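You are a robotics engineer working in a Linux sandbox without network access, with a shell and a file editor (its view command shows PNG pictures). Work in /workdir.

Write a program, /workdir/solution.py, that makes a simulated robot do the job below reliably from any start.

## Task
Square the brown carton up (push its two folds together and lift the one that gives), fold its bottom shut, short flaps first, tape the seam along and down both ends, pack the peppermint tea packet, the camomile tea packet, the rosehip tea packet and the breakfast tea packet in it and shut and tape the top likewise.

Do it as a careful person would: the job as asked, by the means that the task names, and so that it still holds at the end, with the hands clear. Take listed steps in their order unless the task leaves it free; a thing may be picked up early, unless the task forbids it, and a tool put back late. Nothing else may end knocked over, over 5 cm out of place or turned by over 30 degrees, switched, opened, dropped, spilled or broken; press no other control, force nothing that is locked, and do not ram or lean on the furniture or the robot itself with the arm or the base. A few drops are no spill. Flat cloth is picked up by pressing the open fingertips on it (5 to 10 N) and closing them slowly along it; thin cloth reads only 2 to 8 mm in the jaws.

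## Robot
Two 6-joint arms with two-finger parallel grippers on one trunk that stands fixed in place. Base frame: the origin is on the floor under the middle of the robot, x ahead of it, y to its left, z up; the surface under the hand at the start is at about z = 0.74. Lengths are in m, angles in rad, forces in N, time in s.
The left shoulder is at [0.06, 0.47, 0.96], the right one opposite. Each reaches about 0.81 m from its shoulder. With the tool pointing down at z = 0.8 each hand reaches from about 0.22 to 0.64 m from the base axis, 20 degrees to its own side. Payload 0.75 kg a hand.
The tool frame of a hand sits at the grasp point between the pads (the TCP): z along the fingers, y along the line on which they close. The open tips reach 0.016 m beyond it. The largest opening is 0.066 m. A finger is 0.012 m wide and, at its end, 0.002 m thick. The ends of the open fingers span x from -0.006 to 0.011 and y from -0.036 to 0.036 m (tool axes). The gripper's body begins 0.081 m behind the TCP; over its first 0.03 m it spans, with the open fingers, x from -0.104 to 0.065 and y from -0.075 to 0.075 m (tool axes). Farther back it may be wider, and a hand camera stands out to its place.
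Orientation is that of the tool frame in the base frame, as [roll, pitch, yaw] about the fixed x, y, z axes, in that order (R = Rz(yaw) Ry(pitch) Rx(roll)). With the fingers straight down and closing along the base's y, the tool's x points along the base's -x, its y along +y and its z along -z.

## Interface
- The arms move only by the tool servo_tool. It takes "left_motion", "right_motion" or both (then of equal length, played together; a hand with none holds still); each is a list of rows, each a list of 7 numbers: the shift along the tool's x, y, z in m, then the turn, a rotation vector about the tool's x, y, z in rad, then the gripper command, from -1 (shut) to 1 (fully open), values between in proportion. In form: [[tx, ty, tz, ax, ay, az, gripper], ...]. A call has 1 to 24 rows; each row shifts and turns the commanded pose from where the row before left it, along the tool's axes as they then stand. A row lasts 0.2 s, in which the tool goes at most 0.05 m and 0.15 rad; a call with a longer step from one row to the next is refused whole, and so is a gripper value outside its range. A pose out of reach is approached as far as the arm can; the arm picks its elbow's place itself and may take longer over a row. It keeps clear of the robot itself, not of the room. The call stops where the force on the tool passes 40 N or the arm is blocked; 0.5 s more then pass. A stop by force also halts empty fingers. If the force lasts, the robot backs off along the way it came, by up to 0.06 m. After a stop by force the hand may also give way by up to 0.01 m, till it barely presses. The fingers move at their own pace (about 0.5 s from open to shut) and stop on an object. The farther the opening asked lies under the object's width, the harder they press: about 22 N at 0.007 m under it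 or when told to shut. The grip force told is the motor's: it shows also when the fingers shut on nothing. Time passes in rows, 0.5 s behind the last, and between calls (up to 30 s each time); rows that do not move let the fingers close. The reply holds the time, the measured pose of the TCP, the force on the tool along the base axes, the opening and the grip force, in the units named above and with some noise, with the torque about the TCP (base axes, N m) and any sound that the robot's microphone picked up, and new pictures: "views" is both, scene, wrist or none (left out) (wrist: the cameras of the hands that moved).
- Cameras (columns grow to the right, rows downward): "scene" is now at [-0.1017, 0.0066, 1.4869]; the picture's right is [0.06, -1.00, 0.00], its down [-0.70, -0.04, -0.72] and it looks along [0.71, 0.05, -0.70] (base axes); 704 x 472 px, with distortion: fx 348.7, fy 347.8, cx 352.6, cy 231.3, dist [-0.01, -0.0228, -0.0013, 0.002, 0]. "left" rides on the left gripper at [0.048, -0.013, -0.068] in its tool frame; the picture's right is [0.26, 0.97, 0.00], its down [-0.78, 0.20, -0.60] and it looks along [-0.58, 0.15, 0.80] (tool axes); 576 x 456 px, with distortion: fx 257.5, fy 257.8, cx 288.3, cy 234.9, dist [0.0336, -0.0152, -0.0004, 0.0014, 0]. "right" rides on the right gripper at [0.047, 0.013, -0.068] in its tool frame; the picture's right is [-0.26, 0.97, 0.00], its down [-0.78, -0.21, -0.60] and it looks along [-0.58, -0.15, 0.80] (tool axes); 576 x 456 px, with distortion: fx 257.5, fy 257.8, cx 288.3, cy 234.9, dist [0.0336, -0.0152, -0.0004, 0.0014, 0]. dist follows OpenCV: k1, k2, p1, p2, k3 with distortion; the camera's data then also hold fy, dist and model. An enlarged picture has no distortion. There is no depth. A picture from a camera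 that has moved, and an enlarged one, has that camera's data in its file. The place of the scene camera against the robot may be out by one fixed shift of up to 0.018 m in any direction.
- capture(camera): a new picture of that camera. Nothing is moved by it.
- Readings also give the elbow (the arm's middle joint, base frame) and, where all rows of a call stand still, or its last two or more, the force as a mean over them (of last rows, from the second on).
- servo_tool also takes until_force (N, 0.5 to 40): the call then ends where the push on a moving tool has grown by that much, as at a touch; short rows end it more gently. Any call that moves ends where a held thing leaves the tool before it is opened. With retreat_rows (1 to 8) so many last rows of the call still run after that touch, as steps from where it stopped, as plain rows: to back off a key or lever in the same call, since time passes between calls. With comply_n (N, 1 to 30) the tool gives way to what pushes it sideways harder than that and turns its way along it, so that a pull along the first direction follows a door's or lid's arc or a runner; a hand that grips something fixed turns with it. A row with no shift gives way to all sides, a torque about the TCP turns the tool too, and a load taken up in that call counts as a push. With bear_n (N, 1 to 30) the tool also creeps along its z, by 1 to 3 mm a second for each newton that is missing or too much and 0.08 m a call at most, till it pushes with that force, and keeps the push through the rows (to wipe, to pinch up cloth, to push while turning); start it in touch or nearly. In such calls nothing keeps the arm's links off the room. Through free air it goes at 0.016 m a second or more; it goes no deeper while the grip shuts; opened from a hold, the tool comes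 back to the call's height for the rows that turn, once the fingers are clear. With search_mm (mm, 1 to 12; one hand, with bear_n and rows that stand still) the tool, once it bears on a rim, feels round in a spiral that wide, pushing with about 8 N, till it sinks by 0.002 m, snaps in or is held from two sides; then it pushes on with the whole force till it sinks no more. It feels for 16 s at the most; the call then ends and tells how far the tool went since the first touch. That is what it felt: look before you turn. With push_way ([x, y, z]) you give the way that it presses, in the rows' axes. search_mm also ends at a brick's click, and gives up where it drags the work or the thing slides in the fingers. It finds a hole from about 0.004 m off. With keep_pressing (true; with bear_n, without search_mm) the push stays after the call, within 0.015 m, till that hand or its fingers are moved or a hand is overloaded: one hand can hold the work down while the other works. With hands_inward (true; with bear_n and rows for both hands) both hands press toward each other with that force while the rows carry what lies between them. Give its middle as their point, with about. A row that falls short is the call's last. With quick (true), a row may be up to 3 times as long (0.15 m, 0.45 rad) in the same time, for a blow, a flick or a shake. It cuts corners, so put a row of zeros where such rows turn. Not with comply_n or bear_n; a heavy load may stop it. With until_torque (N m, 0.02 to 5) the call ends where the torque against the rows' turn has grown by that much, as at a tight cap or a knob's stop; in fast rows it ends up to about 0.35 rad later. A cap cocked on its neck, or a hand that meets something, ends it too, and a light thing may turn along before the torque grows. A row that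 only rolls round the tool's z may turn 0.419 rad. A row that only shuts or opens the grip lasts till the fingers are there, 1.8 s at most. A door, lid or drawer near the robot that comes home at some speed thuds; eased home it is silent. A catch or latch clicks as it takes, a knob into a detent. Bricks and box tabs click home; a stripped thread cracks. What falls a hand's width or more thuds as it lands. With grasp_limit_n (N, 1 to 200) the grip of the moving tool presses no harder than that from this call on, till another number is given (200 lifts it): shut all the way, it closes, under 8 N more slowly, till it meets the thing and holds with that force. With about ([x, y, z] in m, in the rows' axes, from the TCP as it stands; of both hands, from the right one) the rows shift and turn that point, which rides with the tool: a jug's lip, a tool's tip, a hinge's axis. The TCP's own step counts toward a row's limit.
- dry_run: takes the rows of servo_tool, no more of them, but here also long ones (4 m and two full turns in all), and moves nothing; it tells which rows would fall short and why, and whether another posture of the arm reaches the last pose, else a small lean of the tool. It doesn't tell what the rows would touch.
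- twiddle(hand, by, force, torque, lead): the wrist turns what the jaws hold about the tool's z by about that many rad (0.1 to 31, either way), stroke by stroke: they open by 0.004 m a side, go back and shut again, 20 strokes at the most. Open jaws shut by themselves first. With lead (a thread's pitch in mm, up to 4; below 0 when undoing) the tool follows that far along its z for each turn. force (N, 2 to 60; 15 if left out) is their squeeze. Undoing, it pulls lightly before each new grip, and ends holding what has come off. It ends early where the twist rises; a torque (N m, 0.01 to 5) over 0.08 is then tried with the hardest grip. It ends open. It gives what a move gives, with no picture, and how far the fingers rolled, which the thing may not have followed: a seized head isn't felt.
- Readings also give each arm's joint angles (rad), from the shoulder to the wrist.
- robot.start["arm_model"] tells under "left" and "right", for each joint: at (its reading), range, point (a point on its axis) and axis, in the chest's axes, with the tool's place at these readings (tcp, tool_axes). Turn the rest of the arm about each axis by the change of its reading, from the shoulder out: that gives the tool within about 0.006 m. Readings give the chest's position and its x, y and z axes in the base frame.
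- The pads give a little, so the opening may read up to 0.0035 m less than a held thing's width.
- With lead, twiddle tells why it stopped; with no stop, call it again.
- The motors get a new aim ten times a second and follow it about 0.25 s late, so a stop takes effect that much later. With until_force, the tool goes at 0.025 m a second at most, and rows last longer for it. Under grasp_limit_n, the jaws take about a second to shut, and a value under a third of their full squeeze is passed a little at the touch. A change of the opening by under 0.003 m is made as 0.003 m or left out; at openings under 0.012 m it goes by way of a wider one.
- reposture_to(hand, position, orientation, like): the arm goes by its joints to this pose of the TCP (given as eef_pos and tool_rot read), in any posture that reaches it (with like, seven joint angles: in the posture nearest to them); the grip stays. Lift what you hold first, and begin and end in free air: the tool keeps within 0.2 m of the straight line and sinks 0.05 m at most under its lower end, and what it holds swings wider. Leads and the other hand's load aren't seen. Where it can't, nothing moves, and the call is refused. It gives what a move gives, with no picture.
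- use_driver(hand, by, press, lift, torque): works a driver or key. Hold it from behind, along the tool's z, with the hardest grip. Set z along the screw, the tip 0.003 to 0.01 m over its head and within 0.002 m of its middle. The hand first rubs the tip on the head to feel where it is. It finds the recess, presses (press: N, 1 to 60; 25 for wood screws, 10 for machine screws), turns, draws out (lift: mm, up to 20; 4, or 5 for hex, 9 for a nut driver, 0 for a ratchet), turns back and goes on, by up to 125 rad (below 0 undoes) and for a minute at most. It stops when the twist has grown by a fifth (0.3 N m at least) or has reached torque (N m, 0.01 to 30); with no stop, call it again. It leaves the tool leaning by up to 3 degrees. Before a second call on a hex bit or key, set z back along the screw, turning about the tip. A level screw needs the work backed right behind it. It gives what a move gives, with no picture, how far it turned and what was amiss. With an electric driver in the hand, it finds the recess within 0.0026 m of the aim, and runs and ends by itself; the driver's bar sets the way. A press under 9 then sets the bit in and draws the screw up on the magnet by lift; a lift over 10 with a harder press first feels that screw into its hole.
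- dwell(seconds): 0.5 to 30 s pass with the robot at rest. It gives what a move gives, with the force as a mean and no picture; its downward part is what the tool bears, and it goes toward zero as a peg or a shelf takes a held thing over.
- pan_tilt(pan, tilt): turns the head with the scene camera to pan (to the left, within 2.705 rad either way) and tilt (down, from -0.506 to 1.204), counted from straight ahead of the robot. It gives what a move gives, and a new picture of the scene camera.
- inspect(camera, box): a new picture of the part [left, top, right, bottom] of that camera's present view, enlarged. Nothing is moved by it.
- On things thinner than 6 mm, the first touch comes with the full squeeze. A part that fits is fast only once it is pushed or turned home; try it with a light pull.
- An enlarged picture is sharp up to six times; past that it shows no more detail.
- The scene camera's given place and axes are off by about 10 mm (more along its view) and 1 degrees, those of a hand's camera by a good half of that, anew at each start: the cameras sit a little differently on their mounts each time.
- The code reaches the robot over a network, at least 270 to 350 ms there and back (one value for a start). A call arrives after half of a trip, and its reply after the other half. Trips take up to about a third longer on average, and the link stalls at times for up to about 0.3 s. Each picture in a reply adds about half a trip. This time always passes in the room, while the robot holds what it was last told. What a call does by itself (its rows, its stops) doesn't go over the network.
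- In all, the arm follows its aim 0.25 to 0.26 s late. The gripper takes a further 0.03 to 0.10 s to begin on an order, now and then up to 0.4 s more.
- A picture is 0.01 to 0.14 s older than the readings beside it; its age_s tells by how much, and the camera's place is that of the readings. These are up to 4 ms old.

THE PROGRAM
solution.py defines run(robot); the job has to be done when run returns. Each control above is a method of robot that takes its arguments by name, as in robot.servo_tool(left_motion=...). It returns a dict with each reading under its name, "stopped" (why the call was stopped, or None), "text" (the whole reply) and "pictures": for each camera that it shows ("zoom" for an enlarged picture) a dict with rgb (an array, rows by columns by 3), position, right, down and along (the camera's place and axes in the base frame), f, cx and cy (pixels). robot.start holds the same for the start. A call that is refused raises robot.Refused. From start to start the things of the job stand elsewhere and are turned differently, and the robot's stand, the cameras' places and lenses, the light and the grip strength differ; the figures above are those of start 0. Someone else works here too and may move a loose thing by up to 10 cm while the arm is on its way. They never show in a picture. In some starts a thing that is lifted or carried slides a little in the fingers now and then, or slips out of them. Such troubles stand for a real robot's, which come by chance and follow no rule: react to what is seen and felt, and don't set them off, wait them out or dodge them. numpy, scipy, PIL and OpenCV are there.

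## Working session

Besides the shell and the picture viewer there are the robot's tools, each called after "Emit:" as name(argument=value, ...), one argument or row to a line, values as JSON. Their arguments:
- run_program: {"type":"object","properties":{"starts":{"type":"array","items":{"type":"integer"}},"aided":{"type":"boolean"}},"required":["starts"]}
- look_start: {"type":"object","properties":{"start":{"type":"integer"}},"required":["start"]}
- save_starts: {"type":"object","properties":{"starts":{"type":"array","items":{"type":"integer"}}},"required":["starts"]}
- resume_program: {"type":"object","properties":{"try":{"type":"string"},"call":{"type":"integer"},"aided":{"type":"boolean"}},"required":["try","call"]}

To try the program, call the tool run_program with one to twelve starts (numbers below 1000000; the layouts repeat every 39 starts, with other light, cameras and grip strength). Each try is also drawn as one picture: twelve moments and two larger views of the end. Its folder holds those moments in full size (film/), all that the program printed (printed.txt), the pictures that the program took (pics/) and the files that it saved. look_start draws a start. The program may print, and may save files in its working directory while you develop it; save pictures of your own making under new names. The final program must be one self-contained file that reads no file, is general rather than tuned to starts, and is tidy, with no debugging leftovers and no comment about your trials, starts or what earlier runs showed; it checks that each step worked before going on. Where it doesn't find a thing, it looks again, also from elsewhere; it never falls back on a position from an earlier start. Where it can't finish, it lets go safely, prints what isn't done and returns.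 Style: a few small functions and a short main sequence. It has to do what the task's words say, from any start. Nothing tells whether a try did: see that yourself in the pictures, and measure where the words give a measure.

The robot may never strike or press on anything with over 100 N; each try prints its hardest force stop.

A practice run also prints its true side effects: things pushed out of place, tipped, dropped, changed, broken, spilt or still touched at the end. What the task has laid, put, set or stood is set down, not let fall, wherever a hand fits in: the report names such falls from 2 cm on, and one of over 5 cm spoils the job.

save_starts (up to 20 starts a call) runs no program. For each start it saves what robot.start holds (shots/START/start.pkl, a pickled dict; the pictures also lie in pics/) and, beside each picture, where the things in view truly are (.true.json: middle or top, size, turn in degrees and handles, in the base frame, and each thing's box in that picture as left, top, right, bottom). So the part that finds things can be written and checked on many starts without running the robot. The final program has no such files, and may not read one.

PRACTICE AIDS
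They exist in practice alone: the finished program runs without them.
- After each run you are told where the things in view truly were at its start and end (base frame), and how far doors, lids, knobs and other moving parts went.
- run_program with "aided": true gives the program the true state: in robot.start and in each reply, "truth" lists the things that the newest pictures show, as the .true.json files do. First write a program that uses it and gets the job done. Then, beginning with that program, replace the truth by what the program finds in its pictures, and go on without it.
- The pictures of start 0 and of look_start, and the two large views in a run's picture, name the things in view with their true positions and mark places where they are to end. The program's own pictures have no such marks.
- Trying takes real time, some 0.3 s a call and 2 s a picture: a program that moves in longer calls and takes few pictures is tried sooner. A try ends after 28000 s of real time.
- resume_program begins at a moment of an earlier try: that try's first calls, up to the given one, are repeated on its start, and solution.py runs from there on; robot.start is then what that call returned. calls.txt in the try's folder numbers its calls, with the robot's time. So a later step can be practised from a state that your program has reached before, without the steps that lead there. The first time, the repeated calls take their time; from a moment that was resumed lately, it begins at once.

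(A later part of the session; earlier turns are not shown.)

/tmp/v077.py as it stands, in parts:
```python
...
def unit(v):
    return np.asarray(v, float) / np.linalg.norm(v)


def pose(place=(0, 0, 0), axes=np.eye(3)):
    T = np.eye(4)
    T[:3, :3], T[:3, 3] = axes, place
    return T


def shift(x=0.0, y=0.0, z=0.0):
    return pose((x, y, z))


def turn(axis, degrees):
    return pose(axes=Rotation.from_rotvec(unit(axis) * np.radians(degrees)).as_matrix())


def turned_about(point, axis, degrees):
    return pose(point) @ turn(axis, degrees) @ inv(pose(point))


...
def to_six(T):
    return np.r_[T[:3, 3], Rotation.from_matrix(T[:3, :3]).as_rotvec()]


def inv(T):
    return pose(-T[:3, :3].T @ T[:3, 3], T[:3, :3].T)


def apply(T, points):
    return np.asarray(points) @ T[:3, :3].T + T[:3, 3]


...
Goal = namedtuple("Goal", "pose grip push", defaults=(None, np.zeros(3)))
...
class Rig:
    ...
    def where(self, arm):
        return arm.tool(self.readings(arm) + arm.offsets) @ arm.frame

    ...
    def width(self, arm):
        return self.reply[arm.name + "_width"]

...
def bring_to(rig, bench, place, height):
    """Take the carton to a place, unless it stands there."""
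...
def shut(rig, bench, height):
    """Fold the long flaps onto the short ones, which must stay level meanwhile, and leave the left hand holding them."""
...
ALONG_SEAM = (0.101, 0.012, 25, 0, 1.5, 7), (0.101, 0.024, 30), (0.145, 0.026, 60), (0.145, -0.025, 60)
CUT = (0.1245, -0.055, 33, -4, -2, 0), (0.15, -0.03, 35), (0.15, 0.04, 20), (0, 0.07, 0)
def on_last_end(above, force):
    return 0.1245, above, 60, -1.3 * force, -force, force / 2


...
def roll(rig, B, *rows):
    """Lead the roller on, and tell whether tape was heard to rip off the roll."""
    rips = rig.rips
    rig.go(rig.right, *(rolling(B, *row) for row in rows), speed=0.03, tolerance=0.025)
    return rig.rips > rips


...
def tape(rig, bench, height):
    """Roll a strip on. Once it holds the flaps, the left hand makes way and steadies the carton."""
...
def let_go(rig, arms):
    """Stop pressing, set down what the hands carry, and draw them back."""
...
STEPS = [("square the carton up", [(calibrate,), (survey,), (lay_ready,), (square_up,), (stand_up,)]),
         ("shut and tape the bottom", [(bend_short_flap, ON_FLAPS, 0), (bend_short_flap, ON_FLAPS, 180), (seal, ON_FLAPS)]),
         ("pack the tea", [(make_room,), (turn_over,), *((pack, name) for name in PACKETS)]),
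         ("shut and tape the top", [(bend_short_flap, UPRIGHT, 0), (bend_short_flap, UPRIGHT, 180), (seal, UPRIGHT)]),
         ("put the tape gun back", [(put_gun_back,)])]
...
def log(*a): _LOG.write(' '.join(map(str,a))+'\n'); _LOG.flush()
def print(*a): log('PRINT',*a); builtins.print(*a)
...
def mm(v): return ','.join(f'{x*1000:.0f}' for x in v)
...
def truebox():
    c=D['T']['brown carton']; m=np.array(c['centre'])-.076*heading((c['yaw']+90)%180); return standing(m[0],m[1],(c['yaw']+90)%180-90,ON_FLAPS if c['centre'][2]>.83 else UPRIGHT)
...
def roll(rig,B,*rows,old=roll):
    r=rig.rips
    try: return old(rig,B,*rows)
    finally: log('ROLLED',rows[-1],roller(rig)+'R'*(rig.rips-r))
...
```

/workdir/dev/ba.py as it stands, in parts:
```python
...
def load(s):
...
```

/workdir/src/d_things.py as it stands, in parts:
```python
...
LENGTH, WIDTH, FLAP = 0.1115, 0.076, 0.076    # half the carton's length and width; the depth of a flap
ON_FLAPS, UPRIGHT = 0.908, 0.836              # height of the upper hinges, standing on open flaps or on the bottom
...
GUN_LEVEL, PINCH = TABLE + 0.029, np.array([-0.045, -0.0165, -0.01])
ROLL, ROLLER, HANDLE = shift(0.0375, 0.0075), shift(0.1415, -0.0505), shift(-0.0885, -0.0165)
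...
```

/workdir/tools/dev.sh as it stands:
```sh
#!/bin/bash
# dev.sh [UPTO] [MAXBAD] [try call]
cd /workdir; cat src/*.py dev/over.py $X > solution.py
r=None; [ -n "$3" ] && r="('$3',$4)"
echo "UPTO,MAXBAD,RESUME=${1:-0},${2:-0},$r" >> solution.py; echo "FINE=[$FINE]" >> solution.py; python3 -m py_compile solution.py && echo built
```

Emit:
run_program(
  starts=[126,139,140,141,142,143,144,145,146,147,148,149],
  aided=true,
)

```text
start 126: the program ran to its end; ended at 1194 s after 455 calls; force stops 0; side effects: none; picture: runs/077_start126/film.png
truly, at the start (base frame, m): brown carton middle [0.331, -0.183, 0.742], turned -81.0 degrees; peppermint tea packet middle [0.372, 0.075, 0.759], turned 65.0 degrees; brown carton inside top [0.29, -0.189, 0.818], turned -81.0 degrees; camomile tea packet middle [0.338, 0.189, 0.759], turned -72.0 degrees; rosehip tea packet middle [0.528, -0.035, 0.759], turned -100.0 degrees; breakfast tea packet middle [0.521, 0.087, 0.759], turned -16.0 degrees; brown carton left wall middle [0.326, -0.148, 0.748], turned to 2.0 degrees (shut 90.0, open 0.0); brown carton back wall middle [0.354, -0.331, 0.751], turned to 178.0 degrees (shut 90.0, open 0.0); brown carton left top flap middle [0.408, -0.136, 0.748], turned to 0.0 degrees (shut 90.0, open 0.0); brown carton front top flap middle [0.417, -0.17, 0.742], turned to 0.0 degrees (shut 90.0, open 0.0); brown carton back top flap middle [0.439, -0.318, 0.751], turned to 0.0 degrees (shut 90.0, open 0.0); brown carton left bottom flap middle [0.245, -0.16, 0.748], turned to 0.0 degrees (shut 90.0, open 0.0); brown carton front bottom flap middle [0.246, -0.196, 0.742], turned to 0.0 degrees (shut 90.0, open 0.0); brown carton back bottom flap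 middle [0.268, -0.344, 0.751], turned to 0.0 degrees (shut 90.0, open 0.0); leaflet middle [0.694, -0.126, 0.873], turned -87.0 degrees
truly, at the end (base frame, m): peppermint tea packet middle [0.441, -0.186, 0.766], turned -125.0 degrees; camomile tea packet middle [0.305, -0.088, 0.766], turned 61.0 degrees; rosehip tea packet middle [0.351, -0.116, 0.765], turned 60.0 degrees; breakfast tea packet middle [0.393, -0.15, 0.765], turned -122.0 degrees; red tape gun middle [0.396, -0.607, 0.769], turned -8.0 degrees
truly, parts that move: brown carton left wall turns from 90 (shut) to 0 (open) degrees: 2 at the start, 2 to 135 on the way, 87.5 at the end; brown carton back wall turns from 90 (shut) to 0 (open) degrees: 178 at the start, 45 to 178 on the way, 92.5 at the end; brown carton left top flap turns from 90 (shut) to 0 (open) degrees: 0 at the start, 0 to 94.6 on the way, 89.8 at the end; brown carton front top flap turns from 90 (shut) to 0 (open) degrees: 0 at the start, -0.6 to 90.4 on the way, 90.1 at the end; brown carton back top flap turns from 90 (shut) to 0 (open) degrees: 0 at the start, -0.1 to 90.3 on the way, 90 at the end; brown carton left bottom flap turns from 90 (shut) to 0 (open) degrees: 0 at the start, 0 to 103.1 on the way, 89.7 at the end; brown carton front bottom flap turns from 90 (shut) to 0 (open) degrees: 0 at the start, -1.5 to 90.6 on the way, 90 at the end; brown carton back bottom flap turns from 90 (shut) to 0 (open) degrees: 0 at the start, -1.5 to 90.3 on the way, 90 at the end
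The carton is packed and taped.

start 139: the program ran to its end; ended at 1138 s after 452 calls; force stops 0; side effects: none; picture: runs/077_start139/film.png
truly, at the start (base frame, m): brown carton middle [0.261, -0.098, 0.742], turned -90.0 degrees; peppermint tea packet middle [0.249, 0.084, 0.759], turned 2.0 degrees; brown carton inside top [0.219, -0.098, 0.818], turned -90.0 degrees; camomile tea packet middle [0.251, 0.255, 0.759], turned 141.0 degrees; rosehip tea packet middle [0.437, 0.133, 0.759], turned 136.0 degrees; breakfast tea packet middle [0.418, 0.271, 0.759], turned 152.0 degrees; brown carton left top flap middle [0.343, -0.062, 0.748], turned to 0.0 degrees (shut 90.0, open 0.0); brown carton front top flap middle [0.347, -0.098, 0.742], turned to 0.0 degrees (shut 90.0, open 0.0); brown carton left wall middle [0.261, -0.063, 0.748], turned to 2.0 degrees (shut 90.0, open 0.0); brown carton back top flap middle [0.348, -0.247, 0.751], turned to 0.0 degrees (shut 90.0, open 0.0); brown carton back wall middle [0.261, -0.248, 0.751], turned to 178.0 degrees (shut 90.0, open 0.0); leaflet middle [0.655, -0.117, 0.873], turned -88.0 degrees
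truly, at the end (base frame, m): brown carton middle [0.419, -0.054, 0.79], turned -34.0 degrees; peppermint tea packet middle [0.438, -0.181, 0.766], turned 54.0 degrees; camomile tea packet middle [0.301, -0.085, 0.766], turned 60.0 degrees; rosehip tea packet middle [0.344, -0.117, 0.765], turned -121.0 degrees; breakfast tea packet middle [0.387, -0.149, 0.765], turned 57.0 degrees; red tape gun middle [0.335, -0.576, 0.769], turned 14.0 degrees
truly, parts that move: brown carton left top flap turns from 90 (shut) to 0 (open) degrees: 0 at the start, 0 to 90 on the way, 89.7 at the end; brown carton front top flap turns from 90 (shut) to 0 (open) degrees: 0 at the start, -1.8 to 90.3 on the way, 89 at the end; brown carton left wall turns from 90 (shut) to 0 (open) degrees: 2 at the start, 2 to 135 on the way, 87.6 at the end; brown carton back top flap turns from 90 (shut) to 0 (open) degrees: 0 at the start, -0.6 to 90.3 on the way, 89.9 at the end; brown carton back wall turns from 90 (shut) to 0 (open) degrees: 178 at the start, 45 to 178 on the way, 92.4 at the end; brown carton left bottom flap turns from 90 (shut) to 0 (open) degrees: 0 at the start, 0 to 102.1 on the way, 89.7 at the end; brown carton back bottom flap turns from 90 (shut) to 0 (open) degrees: 0 at the start, -1.5 to 90.3 on the way, 90 at the end; brown carton front bottom flap turns from 90 (shut) to 0 (open) degrees: 0 at the start, -1.5 to 90.6 on the way, 90 at the end
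pack: the rosehip tea has been moved
The carton is packed and taped.

start 140: the program ran to its end; ended at 1221 s after 492 calls; force stops 0; side effects: none; picture: runs/077_start140/film.png
truly, at the start (base frame, m): brown carton middle [0.38, -0.156, 0.742], turned -88.0 degrees; peppermint tea packet middle [0.597, -0.042, 0.759], turned -92.0 degrees; brown carton inside top [0.338, -0.158, 0.818], turned -88.0 degrees; camomile tea packet middle [0.344, 0.179, 0.759], turned -56.0 degrees; rosehip tea packet middle [0.45, 0.041, 0.759], turned 117.0 degrees; breakfast tea packet middle [0.572, 0.087, 0.759], turned 170.0 degrees; brown carton left bottom flap middle [0.297, -0.124, 0.748], turned to 0.0 degrees (shut 90.0, open 0.0); brown carton left wall middle [0.379, -0.121, 0.748], turned to 2.0 degrees (shut 90.0, open 0.0); brown carton front bottom flap middle [0.294, -0.159, 0.742], turned to 0.0 degrees (shut 90.0, open 0.0); brown carton left top flap middle [0.462, -0.119, 0.748], turned to 0.0 degrees (shut 90.0, open 0.0); brown carton front top flap middle [0.466, -0.154, 0.742], turned to 0.0 degrees (shut 90.0, open 0.0); brown carton back bottom flap middle [0.298, -0.309, 0.751], turned to 0.0 degrees (shut 90.0, open 0.0); brown carton back wall middle [0.385, -0.306, 0.751], turned to 178.0 degrees (shut 90.0, open 0.0); brown carton back top flap middle [0.471, -0.304, 0.751], turned to 0.0 degrees (shut 90.0, open 0.0)
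truly, at the end (base frame, m): brown carton middle [0.419, -0.054, 0.79], turned -33.0 degrees; peppermint tea packet middle [0.438, -0.183, 0.766], turned -125.0 degrees; camomile tea packet middle [0.3, -0.088, 0.766], turned 61.0 degrees; rosehip tea packet middle [0.345, -0.117, 0.766], turned -120.0 degrees; breakfast tea packet middle [0.389, -0.148, 0.765], turned 58.0 degrees; red tape gun middle [0.555, -0.509, 0.769], turned 22.0 degrees
truly, parts that move: brown carton left bottom flap turns from 90 (shut) to 0 (open) degrees: 0 at the start, 0 to 102.8 on the way, 89.7 at the end; brown carton left wall turns from 90 (shut) to 0 (open) degrees: 2 at the start, 2 to 135 on the way, 87.5 at the end; brown carton front bottom flap turns from 90 (shut) to 0 (open) degrees: 0 at the start, -1.5 to 90.6 on the way, 90 at the end; brown carton left top flap turns from 90 (shut) to 0 (open) degrees: 0 at the start, 0 to 93.7 on the way, 89.8 at the end; brown carton front top flap turns from 90 (shut) to 0 (open) degrees: 0 at the start, -0.7 to 90.4 on the way, 90.1 at the end; brown carton back bottom flap turns from 90 (shut) to 0 (open) degrees: 0 at the start, -1.5 to 90.3 on the way, 90 at the end; brown carton back wall turns from 90 (shut) to 0 (open) degrees: 178 at the start, 45 to 178 on the way, 92.5 at the end; brown carton back top flap turns from 90 (shut) to 0 (open) degrees: 0 at the start, 0 to 90.3 on the way, 90 at the end
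lay ready: the camomile tea has been moved
lay ready: a move was stopped: stopped in row 5 (left hand): the held thing left the tool; the commanded pose is now the measured one
The carton is packed and taped.

start 141: the program ran to its end; ended at 1060 s after 410 calls; force stops 0; side effects: none; picture: runs/077_start141/film.png
truly, at the start (base frame, m): brown carton middle [0.375, -0.105, 0.742], turned -81.0 degrees; peppermint tea packet middle [0.321, 0.065, 0.759], turned 10.0 degrees; brown carton inside top [0.334, -0.111, 0.818], turned -81.0 degrees; camomile tea packet middle [0.247, 0.194, 0.759], turned -108.0 degrees; rosehip tea packet middle [0.345, 0.249, 0.759], turned 168.0 degrees; breakfast tea packet middle [0.481, 0.099, 0.759], turned 175.0 degrees; brown carton left wall middle [0.37, -0.07, 0.748], turned to 2.0 degrees (shut 90.0, open 0.0); brown carton left bottom flap middle [0.289, -0.082, 0.748], turned to 0.0 degrees (shut 90.0, open 0.0); brown carton front bottom flap middle [0.29, -0.118, 0.742], turned to 0.0 degrees (shut 90.0, open 0.0); brown carton left top flap middle [0.452, -0.057, 0.748], turned to 0.0 degrees (shut 90.0, open 0.0); brown carton front top flap middle [0.461, -0.092, 0.742], turned to 0.0 degrees (shut 90.0, open 0.0); brown carton back wall middle [0.398, -0.253, 0.751], turned to 178.0 degrees (shut 90.0, open 0.0); brown carton back bottom flap middle [0.313, -0.266, 0.751], turned to 0.0 degrees (shut 90.0, open 0.0); brown carton back top flap middle [0.483, -0.24, 0.751], turned to 0.0 degrees (shut 90.0, open 0.0); leaflet middle [0.68, -0.131, 0.873], turned -79.0 degrees
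truly, at the end (base frame, m): brown carton middle [0.414, -0.047, 0.79], turned -32.0 degrees; peppermint tea packet middle [0.435, -0.176, 0.766], turned 55.0 degrees; camomile tea packet middle [0.295, -0.083, 0.766], turned 60.0 degrees; rosehip tea packet middle [0.341, -0.11, 0.766], turned -122.0 degrees; breakfast tea packet middle [0.383, -0.142, 0.765], turned -123.0 degrees; red tape gun middle [0.487, -0.565, 0.769], turned 27.0 degrees
truly, parts that move: brown carton left wall turns from 90 (shut) to 0 (open) degrees: 2 at the start, 2 to 135 on the way, 87.5 at the end; brown carton left bottom flap turns from 90 (shut) to 0 (open) degrees: 0 at the start, 0 to 103.7 on the way, 89.7 at the end; brown carton front bottom flap turns from 90 (shut) to 0 (open) degrees: 0 at the start, -1.5 to 90.7 on the way, 90 at the end; brown carton left top flap turns from 90 (shut) to 0 (open) degrees: 0 at the start, 0 to 92.6 on the way, 89.7 at the end; brown carton front top flap turns from 90 (shut) to 0 (open) degrees: 0 at the start, -0.4 to 90.4 on the way, 89.6 at the end; brown carton back wall turns from 90 (shut) to 0 (open) degrees: 178 at the start, 45 to 178 on the way, 92.5 at the end; brown carton back bottom flap turns from 90 (shut) to 0 (open) degrees: 0 at the start, -1.5 to 90.3 on the way, 90 at the end; brown carton back top flap turns from 90 (shut) to 0 (open) degrees: 0 at the start, 0 to 90.3 on the way, 90 at the end
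The carton is packed and taped.

start 142: the program ran to its end; ended at 1151 s after 457 calls; force stops 0; side effects: none; picture: runs/077_start142/film.png
truly, at the start (base frame, m): peppermint tea packet middle [0.377, 0.203, 0.759], turned -103.0 degrees; brown carton inside top [0.461, -0.165, 0.818], turned -121.0 degrees; camomile tea packet middle [0.273, 0.065, 0.759], turned 63.0 degrees; rosehip tea packet middle [0.548, 0.022, 0.759], turned -132.0 degrees; breakfast tea packet middle [0.546, 0.187, 0.759], turned -12.0 degrees; brown carton front bottom flap middle [0.423, -0.142, 0.742], turned to 0.0 degrees (shut 90.0, open 0.0); brown carton left bottom flap middle [0.444, -0.114, 0.748], turned to 0.0 degrees (shut 90.0, open 0.0); brown carton back bottom flap middle [0.347, -0.271, 0.751], turned to 0.0 degrees (shut 90.0, open 0.0); brown carton left wall middle [0.515, -0.156, 0.748], turned to 2.0 degrees (shut 90.0, open 0.0); brown carton back wall middle [0.421, -0.315, 0.751], turned to 178.0 degrees (shut 90.0, open 0.0); brown carton left top flap middle [0.586, -0.198, 0.748], turned to 0.0 degrees (shut 90.0, open 0.0); brown carton front top flap middle [0.572, -0.23, 0.742], turned to 0.0 degrees (shut 90.0, open 0.0); brown carton back top flap middle [0.496, -0.359, 0.751], turned to 0.0 degrees (shut 90.0, open 0.0)
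truly, at the end (base frame, m): brown carton middle [0.415, -0.053, 0.79], turned -33.0 degrees; peppermint tea packet middle [0.433, -0.182, 0.766], turned 54.0 degrees; camomile tea packet middle [0.293, -0.093, 0.766], turned -119.0 degrees; rosehip tea packet middle [0.34, -0.116, 0.766], turned 60.0 degrees; breakfast tea packet middle [0.385, -0.145, 0.765], turned 58.0 degrees; red tape gun middle [0.502, -0.537, 0.769], turned 10.0 degrees
truly, parts that move: brown carton front bottom flap turns from 90 (shut) to 0 (open) degrees: 0 at the start, -1.5 to 90.7 on the way, 90 at the end; brown carton left bottom flap turns from 90 (shut) to 0 (open) degrees: 0 at the start, 0 to 103.9 on the way, 89.7 at the end; brown carton back bottom flap turns from 90 (shut) to 0 (open) degrees: 0 at the start, -1.5 to 90.3 on the way, 90 at the end; brown carton left wall turns from 90 (shut) to 0 (open) degrees: 2 at the start, 2 to 135 on the way, 87.5 at the end; brown carton back wall turns from 90 (shut) to 0 (open) degrees: 178 at the start, 45 to 178 on the way, 92.5 at the end; brown carton left top flap turns from 90 (shut) to 0 (open) degrees: 0 at the start, 0 to 92.5 on the way, 89.7 at the end; brown carton front top flap turns from 90 (shut) to 0 (open) degrees: 0 at the start, -0.6 to 90.4 on the way, 89.8 at the end; brown carton back top flap turns from 90 (shut) to 0 (open) degrees: 0 at the start, -0.1 to 90.3 on the way, 90 at the end
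lay ready: the rosehip tea has been moved
The carton is packed and taped.

start 143: the program ran to its end; ended at 1060 s after 422 calls; force stops 0; side effects: none; picture: runs/077_start143/film.png
truly, at the start (base frame, m): brown carton middle [0.483, -0.094, 0.742], turned -108.0 degrees; peppermint tea packet middle [0.485, 0.069, 0.759], turned 3.0 degrees; brown carton inside top [0.443, -0.082, 0.818], turned -108.0 degrees; camomile tea packet middle [0.406, 0.237, 0.759], turned 84.0 degrees; rosehip tea packet middle [0.691, 0.243, 0.759], turned -32.0 degrees; breakfast tea packet middle [0.583, 0.193, 0.759], turned -86.0 degrees; brown carton left bottom flap middle [0.415, -0.036, 0.748], turned to 0.0 degrees (shut 90.0, open 0.0); brown carton front bottom flap middle [0.4, -0.068, 0.742], turned to 0.0 degrees (shut 90.0, open 0.0); brown carton back bottom flap middle [0.355, -0.211, 0.751], turned to 0.0 degrees (shut 90.0, open 0.0); brown carton left wall middle [0.493, -0.061, 0.748], turned to 2.0 degrees (shut 90.0, open 0.0); brown carton back wall middle [0.437, -0.237, 0.751], turned to 178.0 degrees (shut 90.0, open 0.0); brown carton left top flap middle [0.572, -0.086, 0.748], turned to 0.0 degrees (shut 90.0, open 0.0); brown carton front top flap middle [0.565, -0.121, 0.742], turned to 0.0 degrees (shut 90.0, open 0.0); brown carton back top flap middle [0.519, -0.263, 0.751], turned to 0.0 degrees (shut 90.0, open 0.0)
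truly, at the end (base frame, m): brown carton middle [0.467, -0.048, 0.79], turned -33.0 degrees; peppermint tea packet middle [0.485, -0.178, 0.766], turned -126.0 degrees; camomile tea packet middle [0.348, -0.078, 0.766], turned 59.0 degrees; rosehip tea packet middle [0.393, -0.108, 0.766], turned 59.0 degrees; breakfast tea packet middle [0.434, -0.141, 0.765], turned 56.0 degrees; red tape gun middle [0.53, -0.453, 0.769], turned 13.0 degrees
truly, parts that move: brown carton left bottom flap turns from 90 (shut) to 0 (open) degrees: 0 at the start, 0 to 104.4 on the way, 89.7 at the end; brown carton front bottom flap turns from 90 (shut) to 0 (open) degrees: 0 at the start, -1.8 to 90.7 on the way, 90 at the end; brown carton back bottom flap turns from 90 (shut) to 0 (open) degrees: 0 at the start, -1.5 to 90.3 on the way, 90 at the end; brown carton left wall turns from 90 (shut) to 0 (open) degrees: 2 at the start, 2 to 135 on the way, 87.5 at the end; brown carton back wall turns from 90 (shut) to 0 (open) degrees: 178 at the start, 45 to 178 on the way, 92.5 at the end; brown carton left top flap turns from 90 (shut) to 0 (open) degrees: 0 at the start, 0 to 92.6 on the way, 89.9 at the end; brown carton front top flap turns from 90 (shut) to 0 (open) degrees: 0 at the start, -0.9 to 90.3 on the way, 90.2 at the end; brown carton back top flap turns from 90 (shut) to 0 (open) degrees: 0 at the start, 0 to 90.3 on the way, 90.1 at the end
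The carton is packed and taped.

start 144: the program ran to its end; ended at 1125 s after 442 calls; force stops 0; side effects: none; picture: runs/077_start144/film.png
truly, at the start (base frame, m): brown carton middle [0.478, -0.17, 0.742], turned -94.0 degrees; peppermint tea packet middle [0.409, 0.013, 0.759], turned -56.0 degrees; brown carton inside top [0.436, -0.168, 0.818], turned -94.0 degrees; camomile tea packet middle [0.387, 0.124, 0.759], turned -110.0 degrees; rosehip tea packet middle [0.516, 0.024, 0.759], turned -147.0 degrees; breakfast tea packet middle [0.526, 0.17, 0.759], turned 150.0 degrees; brown carton left bottom flap middle [0.398, -0.13, 0.748], turned to 0.0 degrees (shut 90.0, open 0.0); brown carton front bottom flap middle [0.392, -0.165, 0.742], turned to 0.0 degrees (shut 90.0, open 0.0); brown carton back bottom flap middle [0.383, -0.315, 0.751], turned to 0.0 degrees (shut 90.0, open 0.0); brown carton left wall middle [0.48, -0.135, 0.748], turned to 2.0 degrees (shut 90.0, open 0.0); brown carton back wall middle [0.469, -0.32, 0.751], turned to 178.0 degrees (shut 90.0, open 0.0); brown carton left top flap middle [0.563, -0.14, 0.748], turned to 0.0 degrees (shut 90.0, open 0.0); brown carton front top flap middle [0.564, -0.176, 0.742], turned to 0.0 degrees (shut 90.0, open 0.0); brown carton back top flap middle [0.555, -0.325, 0.751], turned to 0.0 degrees (shut 90.0, open 0.0); leaflet middle [0.738, -0.086, 0.873], turned -103.0 degrees
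truly, at the end (base frame, m): brown carton middle [0.419, -0.047, 0.79], turned -32.0 degrees; peppermint tea packet middle [0.442, -0.175, 0.766], turned 57.0 degrees; camomile tea packet middle [0.299, -0.084, 0.766], turned 61.0 degrees; rosehip tea packet middle [0.346, -0.111, 0.766], turned 60.0 degrees; breakfast tea packet middle [0.388, -0.146, 0.765], turned 57.0 degrees; red tape gun middle [0.451, -0.521, 0.769], turned 12.0 degrees
truly, parts that move: brown carton left bottom flap turns from 90 (shut) to 0 (open) degrees: 0 at the start, 0 to 104.5 on the way, 89.7 at the end; brown carton front bottom flap turns from 90 (shut) to 0 (open) degrees: 0 at the start, -1.5 to 90.7 on the way, 90 at the end; brown carton back bottom flap turns from 90 (shut) to 0 (open) degrees: 0 at the start, -1.5 to 90.3 on the way, 90 at the end; brown carton left wall turns from 90 (shut) to 0 (open) degrees: 2 at the start, 2 to 135 on the way, 87.5 at the end; brown carton back wall turns from 90 (shut) to 0 (open) degrees: 178 at the start, 45 to 178 on the way, 92.5 at the end; brown carton left top flap turns from 90 (shut) to 0 (open) degrees: 0 at the start, 0 to 90.2 on the way, 89.8 at the end; brown carton front top flap turns from 90 (shut) to 0 (open) degrees: 0 at the start, -0.8 to 90.3 on the way, 90.1 at the end; brown carton back top flap turns from 90 (shut) to 0 (open) degrees: 0 at the start, -0.2 to 90.3 on the way, 90 at the end
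The carton is packed and taped.

start 145: the program ran to its end; ended at 1095 s after 428 calls; force stops 0; side effects: none; picture: runs/077_start145/film.png
truly, at the start (base frame, m): brown carton middle [0.438, -0.093, 0.742], turned -89.0 degrees; peppermint tea packet middle [0.347, 0.184, 0.759], turned -4.0 degrees; brown carton inside top [0.396, -0.094, 0.818], turned -89.0 degrees; camomile tea packet middle [0.469, 0.312, 0.759], turned -43.0 degrees; rosehip tea packet middle [0.492, 0.158, 0.759], turned 72.0 degrees; breakfast tea packet middle [0.655, 0.24, 0.759], turned -165.0 degrees; brown carton left bottom flap middle [0.355, -0.06, 0.748], turned to 0.0 degrees (shut 90.0, open 0.0); brown carton front bottom flap middle [0.352, -0.095, 0.742], turned to 0.0 degrees (shut 90.0, open 0.0); brown carton left wall middle [0.438, -0.058, 0.748], turned to 2.0 degrees (shut 90.0, open 0.0); brown carton left top flap middle [0.52, -0.057, 0.748], turned to 0.0 degrees (shut 90.0, open 0.0); brown carton back bottom flap middle [0.355, -0.245, 0.751], turned to 0.0 degrees (shut 90.0, open 0.0); brown carton front top flap middle [0.525, -0.092, 0.742], turned to 0.0 degrees (shut 90.0, open 0.0); brown carton back wall middle [0.442, -0.243, 0.751], turned to 178.0 degrees (shut 90.0, open 0.0); brown carton back top flap middle [0.528, -0.241, 0.751], turned to 0.0 degrees (shut 90.0, open 0.0)
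truly, at the end (base frame, m): brown carton middle [0.424, -0.058, 0.79], turned -35.0 degrees; peppermint tea packet middle [0.437, -0.187, 0.766], turned -129.0 degrees; camomile tea packet middle [0.303, -0.088, 0.766], turned -121.0 degrees; rosehip tea packet middle [0.346, -0.119, 0.766], turned -123.0 degrees; breakfast tea packet middle [0.388, -0.152, 0.765], turned 55.0 degrees
truly, parts that move: brown carton left bottom flap turns from 90 (shut) to 0 (open) degrees: 0 at the start, 0 to 103.2 on the way, 89.7 at the end; brown carton front bottom flap turns from 90 (shut) to 0 (open) degrees: 0 at the start, -1.5 to 90.6 on the way, 90 at the end; brown carton left wall turns from 90 (shut) to 0 (open) degrees: 2 at the start, 2 to 135 on the way, 87.5 at the end; brown carton left top flap turns from 90 (shut) to 0 (open) degrees: 0 at the start, 0 to 91.3 on the way, 89.9 at the end; brown carton back bottom flap turns from 90 (shut) to 0 (open) degrees: 0 at the start, -1.2 to 90.3 on the way, 90 at the end; brown carton front top flap turns from 90 (shut) to 0 (open) degrees: 0 at the start, -0.8 to 90.3 on the way, 90.2 at the end; brown carton back wall turns from 90 (shut) to 0 (open) degrees: 178 at the start, 45 to 178 on the way, 92.5 at the end; brown carton back top flap turns from 90 (shut) to 0 (open) degrees: 0 at the start, -0.2 to 90.3 on the way, 90.1 at the end
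lay ready: the breakfast tea has been moved
The carton is packed and taped.

start 146: the program ran to its end; ended at 1067 s after 408 calls; force stops 0; side effects: none; picture: runs/077_start146/film.png
truly, at the start (base frame, m): brown carton middle [0.483, -0.099, 0.742], turned -87.0 degrees; peppermint tea packet middle [0.265, -0.005, 0.759], turned -49.0 degrees; brown carton inside top [0.441, -0.101, 0.818], turned -87.0 degrees; camomile tea packet middle [0.333, 0.31, 0.759], turned -130.0 degrees; rosehip tea packet middle [0.34, 0.099, 0.759], turned 0.0 degrees; breakfast tea packet middle [0.455, 0.26, 0.759], turned 11.0 degrees; brown carton left bottom flap middle [0.399, -0.067, 0.748], turned to 0.0 degrees (shut 90.0, open 0.0); brown carton front bottom flap middle [0.397, -0.103, 0.742], turned to 0.0 degrees (shut 90.0, open 0.0); brown carton left wall middle [0.481, -0.063, 0.748], turned to 2.0 degrees (shut 90.0, open 0.0); brown carton back bottom flap middle [0.404, -0.252, 0.751], turned to 0.0 degrees (shut 90.0, open 0.0); brown carton back wall middle [0.49, -0.248, 0.751], turned to 178.0 degrees (shut 90.0, open 0.0); brown carton left top flap middle [0.564, -0.059, 0.748], turned to 0.0 degrees (shut 90.0, open 0.0); brown carton front top flap middle [0.569, -0.094, 0.742], turned to 0.0 degrees (shut 90.0, open 0.0)
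truly, at the end (base frame, m): brown carton middle [0.414, -0.048, 0.79], turned -33.0 degrees; peppermint tea packet middle [0.433, -0.178, 0.766], turned 55.0 degrees; camomile tea packet middle [0.296, -0.082, 0.766], turned -119.0 degrees; rosehip tea packet middle [0.34, -0.114, 0.765], turned 60.0 degrees; breakfast tea packet middle [0.385, -0.142, 0.765], turned 59.0 degrees; red tape gun middle [0.563, -0.489, 0.769], turned 20.0 degrees
truly, parts that move: brown carton left bottom flap turns from 90 (shut) to 0 (open) degrees: 0 at the start, 0 to 101.9 on the way, 89.7 at the end; brown carton front bottom flap turns from 90 (shut) to 0 (open) degrees: 0 at the start, -1.5 to 90.5 on the way, 90 at the end; brown carton left wall turns from 90 (shut) to 0 (open) degrees: 2 at the start, 2 to 135 on the way, 87.5 at the end; brown carton back bottom flap turns from 90 (shut) to 0 (open) degrees: 0 at the start, -1.5 to 90.3 on the way, 90 at the end; brown carton back wall turns from 90 (shut) to 0 (open) degrees: 178 at the start, 45 to 178 on the way, 92.5 at the end; brown carton left top flap turns from 90 (shut) to 0 (open) degrees: 0 at the start, 0 to 91.5 on the way, 89.7 at the end; brown carton front top flap turns from 90 (shut) to 0 (open) degrees: 0 at the start, -0.3 to 90.3 on the way, 89.6 at the end; brown carton right bottom flap turns from 90 (shut) to 0 (open) degrees: -0 at the start, -0 to 98.7 on the way, 89.7 at the end
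The carton is packed and taped.

start 147: the program ran to its end; ended at 1117 s after 436 calls; force stops 0; side effects: none; picture: runs/077_start147/film.png
truly, at the start (base frame, m): brown carton middle [0.368, -0.075, 0.742], turned -94.0 degrees; peppermint tea packet middle [0.492, 0.256, 0.759], turned -26.0 degrees; brown carton inside top [0.326, -0.073, 0.818], turned -94.0 degrees; camomile tea packet middle [0.34, 0.291, 0.759], turned -147.0 degrees; rosehip tea packet middle [0.381, 0.11, 0.759], turned 86.0 degrees; breakfast tea packet middle [0.607, 0.231, 0.759], turned 142.0 degrees; brown carton left wall middle [0.37, -0.04, 0.748], turned to 2.0 degrees (shut 90.0, open 0.0); brown carton left bottom flap middle [0.288, -0.035, 0.748], turned to 0.0 degrees (shut 90.0, open 0.0); brown carton front bottom flap middle [0.282, -0.07, 0.742], turned to 0.0 degrees (shut 90.0, open 0.0); brown carton left top flap middle [0.452, -0.045, 0.748], turned to 0.0 degrees (shut 90.0, open 0.0); brown carton front top flap middle [0.454, -0.081, 0.742], turned to 0.0 degrees (shut 90.0, open 0.0); brown carton back wall middle [0.358, -0.225, 0.751], turned to 178.0 degrees (shut 90.0, open 0.0); brown carton back bottom flap middle [0.272, -0.219, 0.751], turned to 0.0 degrees (shut 90.0, open 0.0); brown carton back top flap middle [0.445, -0.23, 0.751], turned to 0.0 degrees (shut 90.0, open 0.0); leaflet middle [0.694, -0.085, 0.873], turned -84.0 degrees
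truly, at the end (base frame, m): brown carton middle [0.42, -0.055, 0.79], turned -34.0 degrees; peppermint tea packet middle [0.438, -0.186, 0.766], turned -124.0 degrees; camomile tea packet middle [0.301, -0.088, 0.766], turned 61.0 degrees; rosehip tea packet middle [0.347, -0.116, 0.765], turned 60.0 degrees; breakfast tea packet middle [0.389, -0.153, 0.765], turned -125.0 degrees; red tape gun middle [0.419, -0.455, 0.769], turned 27.0 degrees
truly, parts that move: brown carton left wall turns from 90 (shut) to 0 (open) degrees: 2 at the start, 2 to 135 on the way, 87.5 at the end; brown carton left bottom flap turns from 90 (shut) to 0 (open) degrees: 0 at the start, 0 to 103.9 on the way, 89.7 at the end; brown carton front bottom flap turns from 90 (shut) to 0 (open) degrees: 0 at the start, -1.5 to 90.7 on the way, 90 at the end; brown carton left top flap turns from 90 (shut) to 0 (open) degrees: 0 at the start, 0 to 93 on the way, 89.9 at the end; brown carton front top flap turns from 90 (shut) to 0 (open) degrees: 0 at the start, -1 to 90.4 on the way, 90.2 at the end; brown carton back wall turns from 90 (shut) to 0 (open) degrees: 178 at the start, 45 to 178 on the way, 92.5 at the end; brown carton back bottom flap turns from 90 (shut) to 0 (open) degrees: 0 at the start, -1.5 to 90.3 on the way, 90 at the end; brown carton back top flap turns from 90 (shut) to 0 (open) degrees: 0 at the start, 0 to 90.3 on the way, 90.1 at the end
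pack: the peppermint tea has been moved
The carton is packed and taped.

start 148: the program ran to its end; ended at 1082 s after 426 calls; force stops 0; side effects: none; picture: runs/077_start148/film.png
truly, at the start (base frame, m): brown carton middle [0.371, -0.038, 0.742], turned -93.0 degrees; peppermint tea packet middle [0.328, 0.157, 0.759], turned 53.0 degrees; brown carton inside top [0.329, -0.036, 0.818], turned -93.0 degrees; camomile tea packet middle [0.316, 0.34, 0.759], turned 39.0 degrees; rosehip tea packet middle [0.438, 0.254, 0.759], turned -147.0 degrees; breakfast tea packet middle [0.572, 0.324, 0.759], turned 132.0 degrees; brown carton left wall middle [0.373, -0.003, 0.748], turned to 2.0 degrees (shut 90.0, open 0.0); brown carton left bottom flap middle [0.291, 0.001, 0.748], turned to 0.0 degrees (shut 90.0, open 0.0); brown carton front bottom flap middle [0.285, -0.033, 0.742], turned to 0.0 degrees (shut 90.0, open 0.0); brown carton left top flap middle [0.455, -0.008, 0.748], turned to 0.0 degrees (shut 90.0, open 0.0); brown carton front top flap middle [0.457, -0.043, 0.742], turned to 0.0 degrees (shut 90.0, open 0.0); brown carton back wall middle [0.363, -0.188, 0.751], turned to 178.0 degrees (shut 90.0, open 0.0); brown carton back bottom flap middle [0.277, -0.183, 0.751], turned to 0.0 degrees (shut 90.0, open 0.0); brown carton back top flap middle [0.449, -0.193, 0.751], turned to 0.0 degrees (shut 90.0, open 0.0); leaflet middle [0.745, 0.031, 0.873], turned -96.0 degrees
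truly, at the end (base frame, m): brown carton middle [0.419, -0.056, 0.79], turned -33.0 degrees; peppermint tea packet middle [0.437, -0.19, 0.766], turned 55.0 degrees; camomile tea packet middle [0.301, -0.089, 0.766], turned 61.0 degrees; rosehip tea packet middle [0.345, -0.121, 0.766], turned 60.0 degrees; breakfast tea packet middle [0.387, -0.152, 0.765], turned 59.0 degrees
truly, parts that move: brown carton left wall turns from 90 (shut) to 0 (open) degrees: 2 at the start, 2 to 135 on the way, 87.5 at the end; brown carton left bottom flap turns from 90 (shut) to 0 (open) degrees: 0 at the start, 0 to 102.7 on the way, 89.7 at the end; brown carton front bottom flap turns from 90 (shut) to 0 (open) degrees: 0 at the start, -1.5 to 90.6 on the way, 90 at the end; brown carton left top flap turns from 90 (shut) to 0 (open) degrees: 0 at the start, 0 to 93.5 on the way, 89.7 at the end; brown carton front top flap turns from 90 (shut) to 0 (open) degrees: 0 at the start, -1 to 90.4 on the way, 89.7 at the end; brown carton back wall turns from 90 (shut) to 0 (open) degrees: 178 at the start, 45 to 178 on the way, 92.5 at the end; brown carton back bottom flap turns from 90 (shut) to 0 (open) degrees: 0 at the start, -1.5 to 90.3 on the way, 90 at the end; brown carton back top flap turns from 90 (shut) to 0 (open) degrees: 0 at the start, -0.2 to 90.3 on the way, 90 at the end
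The carton is packed and taped.

start 149: the program ran to its end; ended at 1202 s after 462 calls; force stops 0; side effects: none; picture: runs/077_start149/film.png
truly, at the start (base frame, m): brown carton middle [0.401, -0.256, 0.742], turned -57.0 degrees; peppermint tea packet middle [0.418, 0.265, 0.759], turned -159.0 degrees; brown carton inside top [0.366, -0.278, 0.818], turned -57.0 degrees; camomile tea packet middle [0.366, 0.036, 0.759], turned 27.0 degrees; rosehip tea packet middle [0.496, -0.003, 0.759], turned 45.0 degrees; breakfast tea packet middle [0.613, -0.09, 0.759], turned 30.0 degrees; brown carton left wall middle [0.382, -0.226, 0.748], turned to 2.0 degrees (shut 90.0, open 0.0); brown carton left bottom flap middle [0.313, -0.271, 0.748], turned to 0.0 degrees (shut 90.0, open 0.0); brown carton left top flap middle [0.451, -0.181, 0.748], turned to 0.0 degrees (shut 90.0, open 0.0); brown carton front bottom flap middle [0.328, -0.302, 0.742], turned to 0.0 degrees (shut 90.0, open 0.0); brown carton front top flap middle [0.474, -0.209, 0.742], turned to 0.0 degrees (shut 90.0, open 0.0); brown carton back wall middle [0.482, -0.382, 0.751], turned to 178.0 degrees (shut 90.0, open 0.0); brown carton back bottom flap middle [0.41, -0.428, 0.751], turned to 0.0 degrees (shut 90.0, open 0.0); brown carton back top flap middle [0.555, -0.335, 0.751], turned to 0.0 degrees (shut 90.0, open 0.0)
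truly, at the end (base frame, m): brown carton middle [0.412, -0.046, 0.79], turned -33.0 degrees; peppermint tea packet middle [0.436, -0.169, 0.766], turned -124.0 degrees; camomile tea packet middle [0.293, -0.08, 0.766], turned 60.0 degrees; rosehip tea packet middle [0.34, -0.107, 0.766], turned -121.0 degrees; breakfast tea packet middle [0.383, -0.136, 0.765], turned 59.0 degrees; red tape gun middle [0.547, -0.542, 0.769], turned 24.0 degrees
truly, parts that move: brown carton left wall turns from 90 (shut) to 0 (open) degrees: 2 at the start, 2 to 135 on the way, 87.5 at the end; brown carton left bottom flap turns from 90 (shut) to 0 (open) degrees: 0 at the start, 0 to 104.7 on the way, 89.7 at the end; brown carton left top flap turns from 90 (shut) to 0 (open) degrees: 0 at the start, 0 to 90.6 on the way, 89.9 at the end; brown carton front bottom flap turns from 90 (shut) to 0 (open) degrees: 0 at the start, -1.5 to 90.7 on the way, 90 at the end; brown carton front top flap turns from 90 (shut) to 0 (open) degrees: 0 at the start, -1.6 to 90.3 on the way, 90.2 at the end; brown carton back wall turns from 90 (shut) to 0 (open) degrees: 178 at the start, 45 to 178 on the way, 92.5 at the end; brown carton back bottom flap turns from 90 (shut) to 0 (open) degrees: 0 at the start, -1.5 to 90.3 on the way, 90 at the end; brown carton back top flap turns from 90 (shut) to 0 (open) degrees: 0 at the start, -0.3 to 90.3 on the way, 90.1 at the end
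lay ready: the breakfast tea has been moved
The carton is packed and taped.
```

```bash
cd /workdir; mkdir -p backup/src_077 && cp src/*.py backup/src_077/; cat > tools/rd.py <<'P'
import glob,re,sys
for f in sorted(glob.glob(f'/workdir/runs/{sys.argv[1]}*/log.txt')):
    h='';out=''
    for l in open(f):
        if m:=re.search(r"heard: ([a-z, ]+)",l): h+=''.join(w[0] for w in m[1].split(', '))
        if l.startswith('ROLLED'):
            m=re.search(r'\) \((-?\d+),(-?\d+),(-?\d+)',l)
            if '(0.1245' in l: out+=f" {m[2]},{m[3]}{h}" if m else ' ?'+h
            if '(0, 0.07' in l: out+=' '+h+' |'
            h=''
    print(f[-11:-8],out)
P
python3 tools/rd.py 077
```

```text
126  -16,-23 -22,-28r -29,-62r s | -3,-19 -1,-20 -4,-22 -22,-28 -17,-24r -25,-63rsr s |
139  9,-18r 4,-54r s | 10,-18r 2,-53rsr rs |
140  -8,-23 -7,-27r -20,-63r s | -2,-16 -2,-16r -23,-57 -19,-27 -26,-60 -39,-25 -40,-61 -32,-24 -39,-61 s |
141  1,-21r -6,-58r s | 8,-15r 7,-47rsr s |
142  3,-19r -7,-55r s | 7,-14r 3,-48rsr rs |
143  3,-19r -3,-55r s | 2,-16r 1,-50rsr s |
144  -3,-20r -6,-54r s | -2,-14 -4,-10r -22,-51 -19,-22r -25,-57 -40,-22 -42,-58 -32,-20 -36,-55 s |
145  9,-19r 2,-51r s | 4,-17r 1,-49 3,-16srsr -11,-52rsr rs |
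146  -12,-19r -18,-57r s | 8,-15r 4,-53rsr rs |
147  -0,-24 -9,-27r -10,-63r s | 5,-15r 3,-50rsr s |
148  7,-18r 2,-53r s | 4,-15r -0,-52rsr rs |
149  2,-17 -5,-19r -5,-52r s | -0,-16r -3,-48rsr s |
```

```bash
cd /workdir && python3 - <<'P'
import json,glob
for f in glob.glob('shots/0/pics/*.true.json'):
    d=json.load(open(f)); d=d if isinstance(d,list) else d.get('things',d)
    print([t for t in d if 'gun' in t['name']][:1])
P
cat > dev/x1.py <<'P'
# experiment: lean of the roller / lateral offset on the last end
VAR=[(0,0,2.5),(8,-.007,2.5),(8,-.015,2.5),(4,-.004,2.5),(0,.008,2.5),(12,-.010,2.5),(-5,.010,2.5)]; LEAN=[0]
def truegun(rig):
    t=D['new'].get('red tape gun'); W=rig.where(rig.right)@inv(ROLLER)
    c,h=np.array(t['centre']),np.array(t['handles'][0]); a=W[:3,:3]@unit((.0935,.0165,0)); b=unit(c-h)
    R=Rotation.from_rotvec(np.cross(a,b)).as_matrix()@W[:3,:3]
    if abs(b[2])<.8 and t.get('tilt') is not None:
        R=min((turn(b,d)[:3,:3]@R for d in np.arange(-25,25,.25)),key=lambda R:abs(np.degrees(np.arccos(R[2,2]))-t['tilt']))
    return pose(c,R)
def roller(rig):
    if 'red tape gun' not in D['new']: return '?'
    P=inv(truebox())@truegun(rig)@ROLLER; v=np.degrees(to_six(inv(rig.where(rig.right))@truegun(rig)@ROLLER)[3:])
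    return f"({mm(P[:3,3])} lead{-np.degrees(np.arcsin(P[0,2])):.0f} in{v[0]:.0f},{v[1]:.0f},{v[2]:.0f} w{rig.width(rig.right)*1000:.1f})"
def rolling(B, along, above, tilt, twist=0, ahead=0, down=0):
    seam = B @ shift(0, 0.007 * (along > LENGTH), 0.006) @ turn(Z, 180)
    T = seam @ pose((along, 0, above), np.c_[-Z, -X, Y]) @ turn(Z, tilt) @ turn(X,LEAN[0]*(tilt==60)) @ turned_about(apply(inv(ROLLER), PINCH), Z, -twist)
    return Goal(T, push=ahead * seam[:3, 0] - down * Z)
def roll_down(rig,B):
    _,aside,force=D['var']; end=B@shift(y=aside)
    roll(rig,end,ALONG_SEAM[-1],on_last_end(-0.025, force))
    roll(rig,end,on_last_end(-0.03, force + 1), on_last_end(-0.065, force + 1))
    roll(rig,end,*CUT)
def seal(rig,bench,height):
    for D['var'] in VAR:
        LEAN[0]=D['var'][0]; log('VAR',D['var'])
        try:
            bring_to(rig,bench,bench.station,height); shut(rig,bench,height); tape(rig,bench,height)
        except Trouble as t: log('VARFAIL',t); let_go(rig,rig.arms)
    raise Done
STEPS[1][1][2]=(seal,ON_FLAPS)
P
X=dev/x1.py tools/dev.sh 0 9
```

```text
[]
[]
[]
built
```

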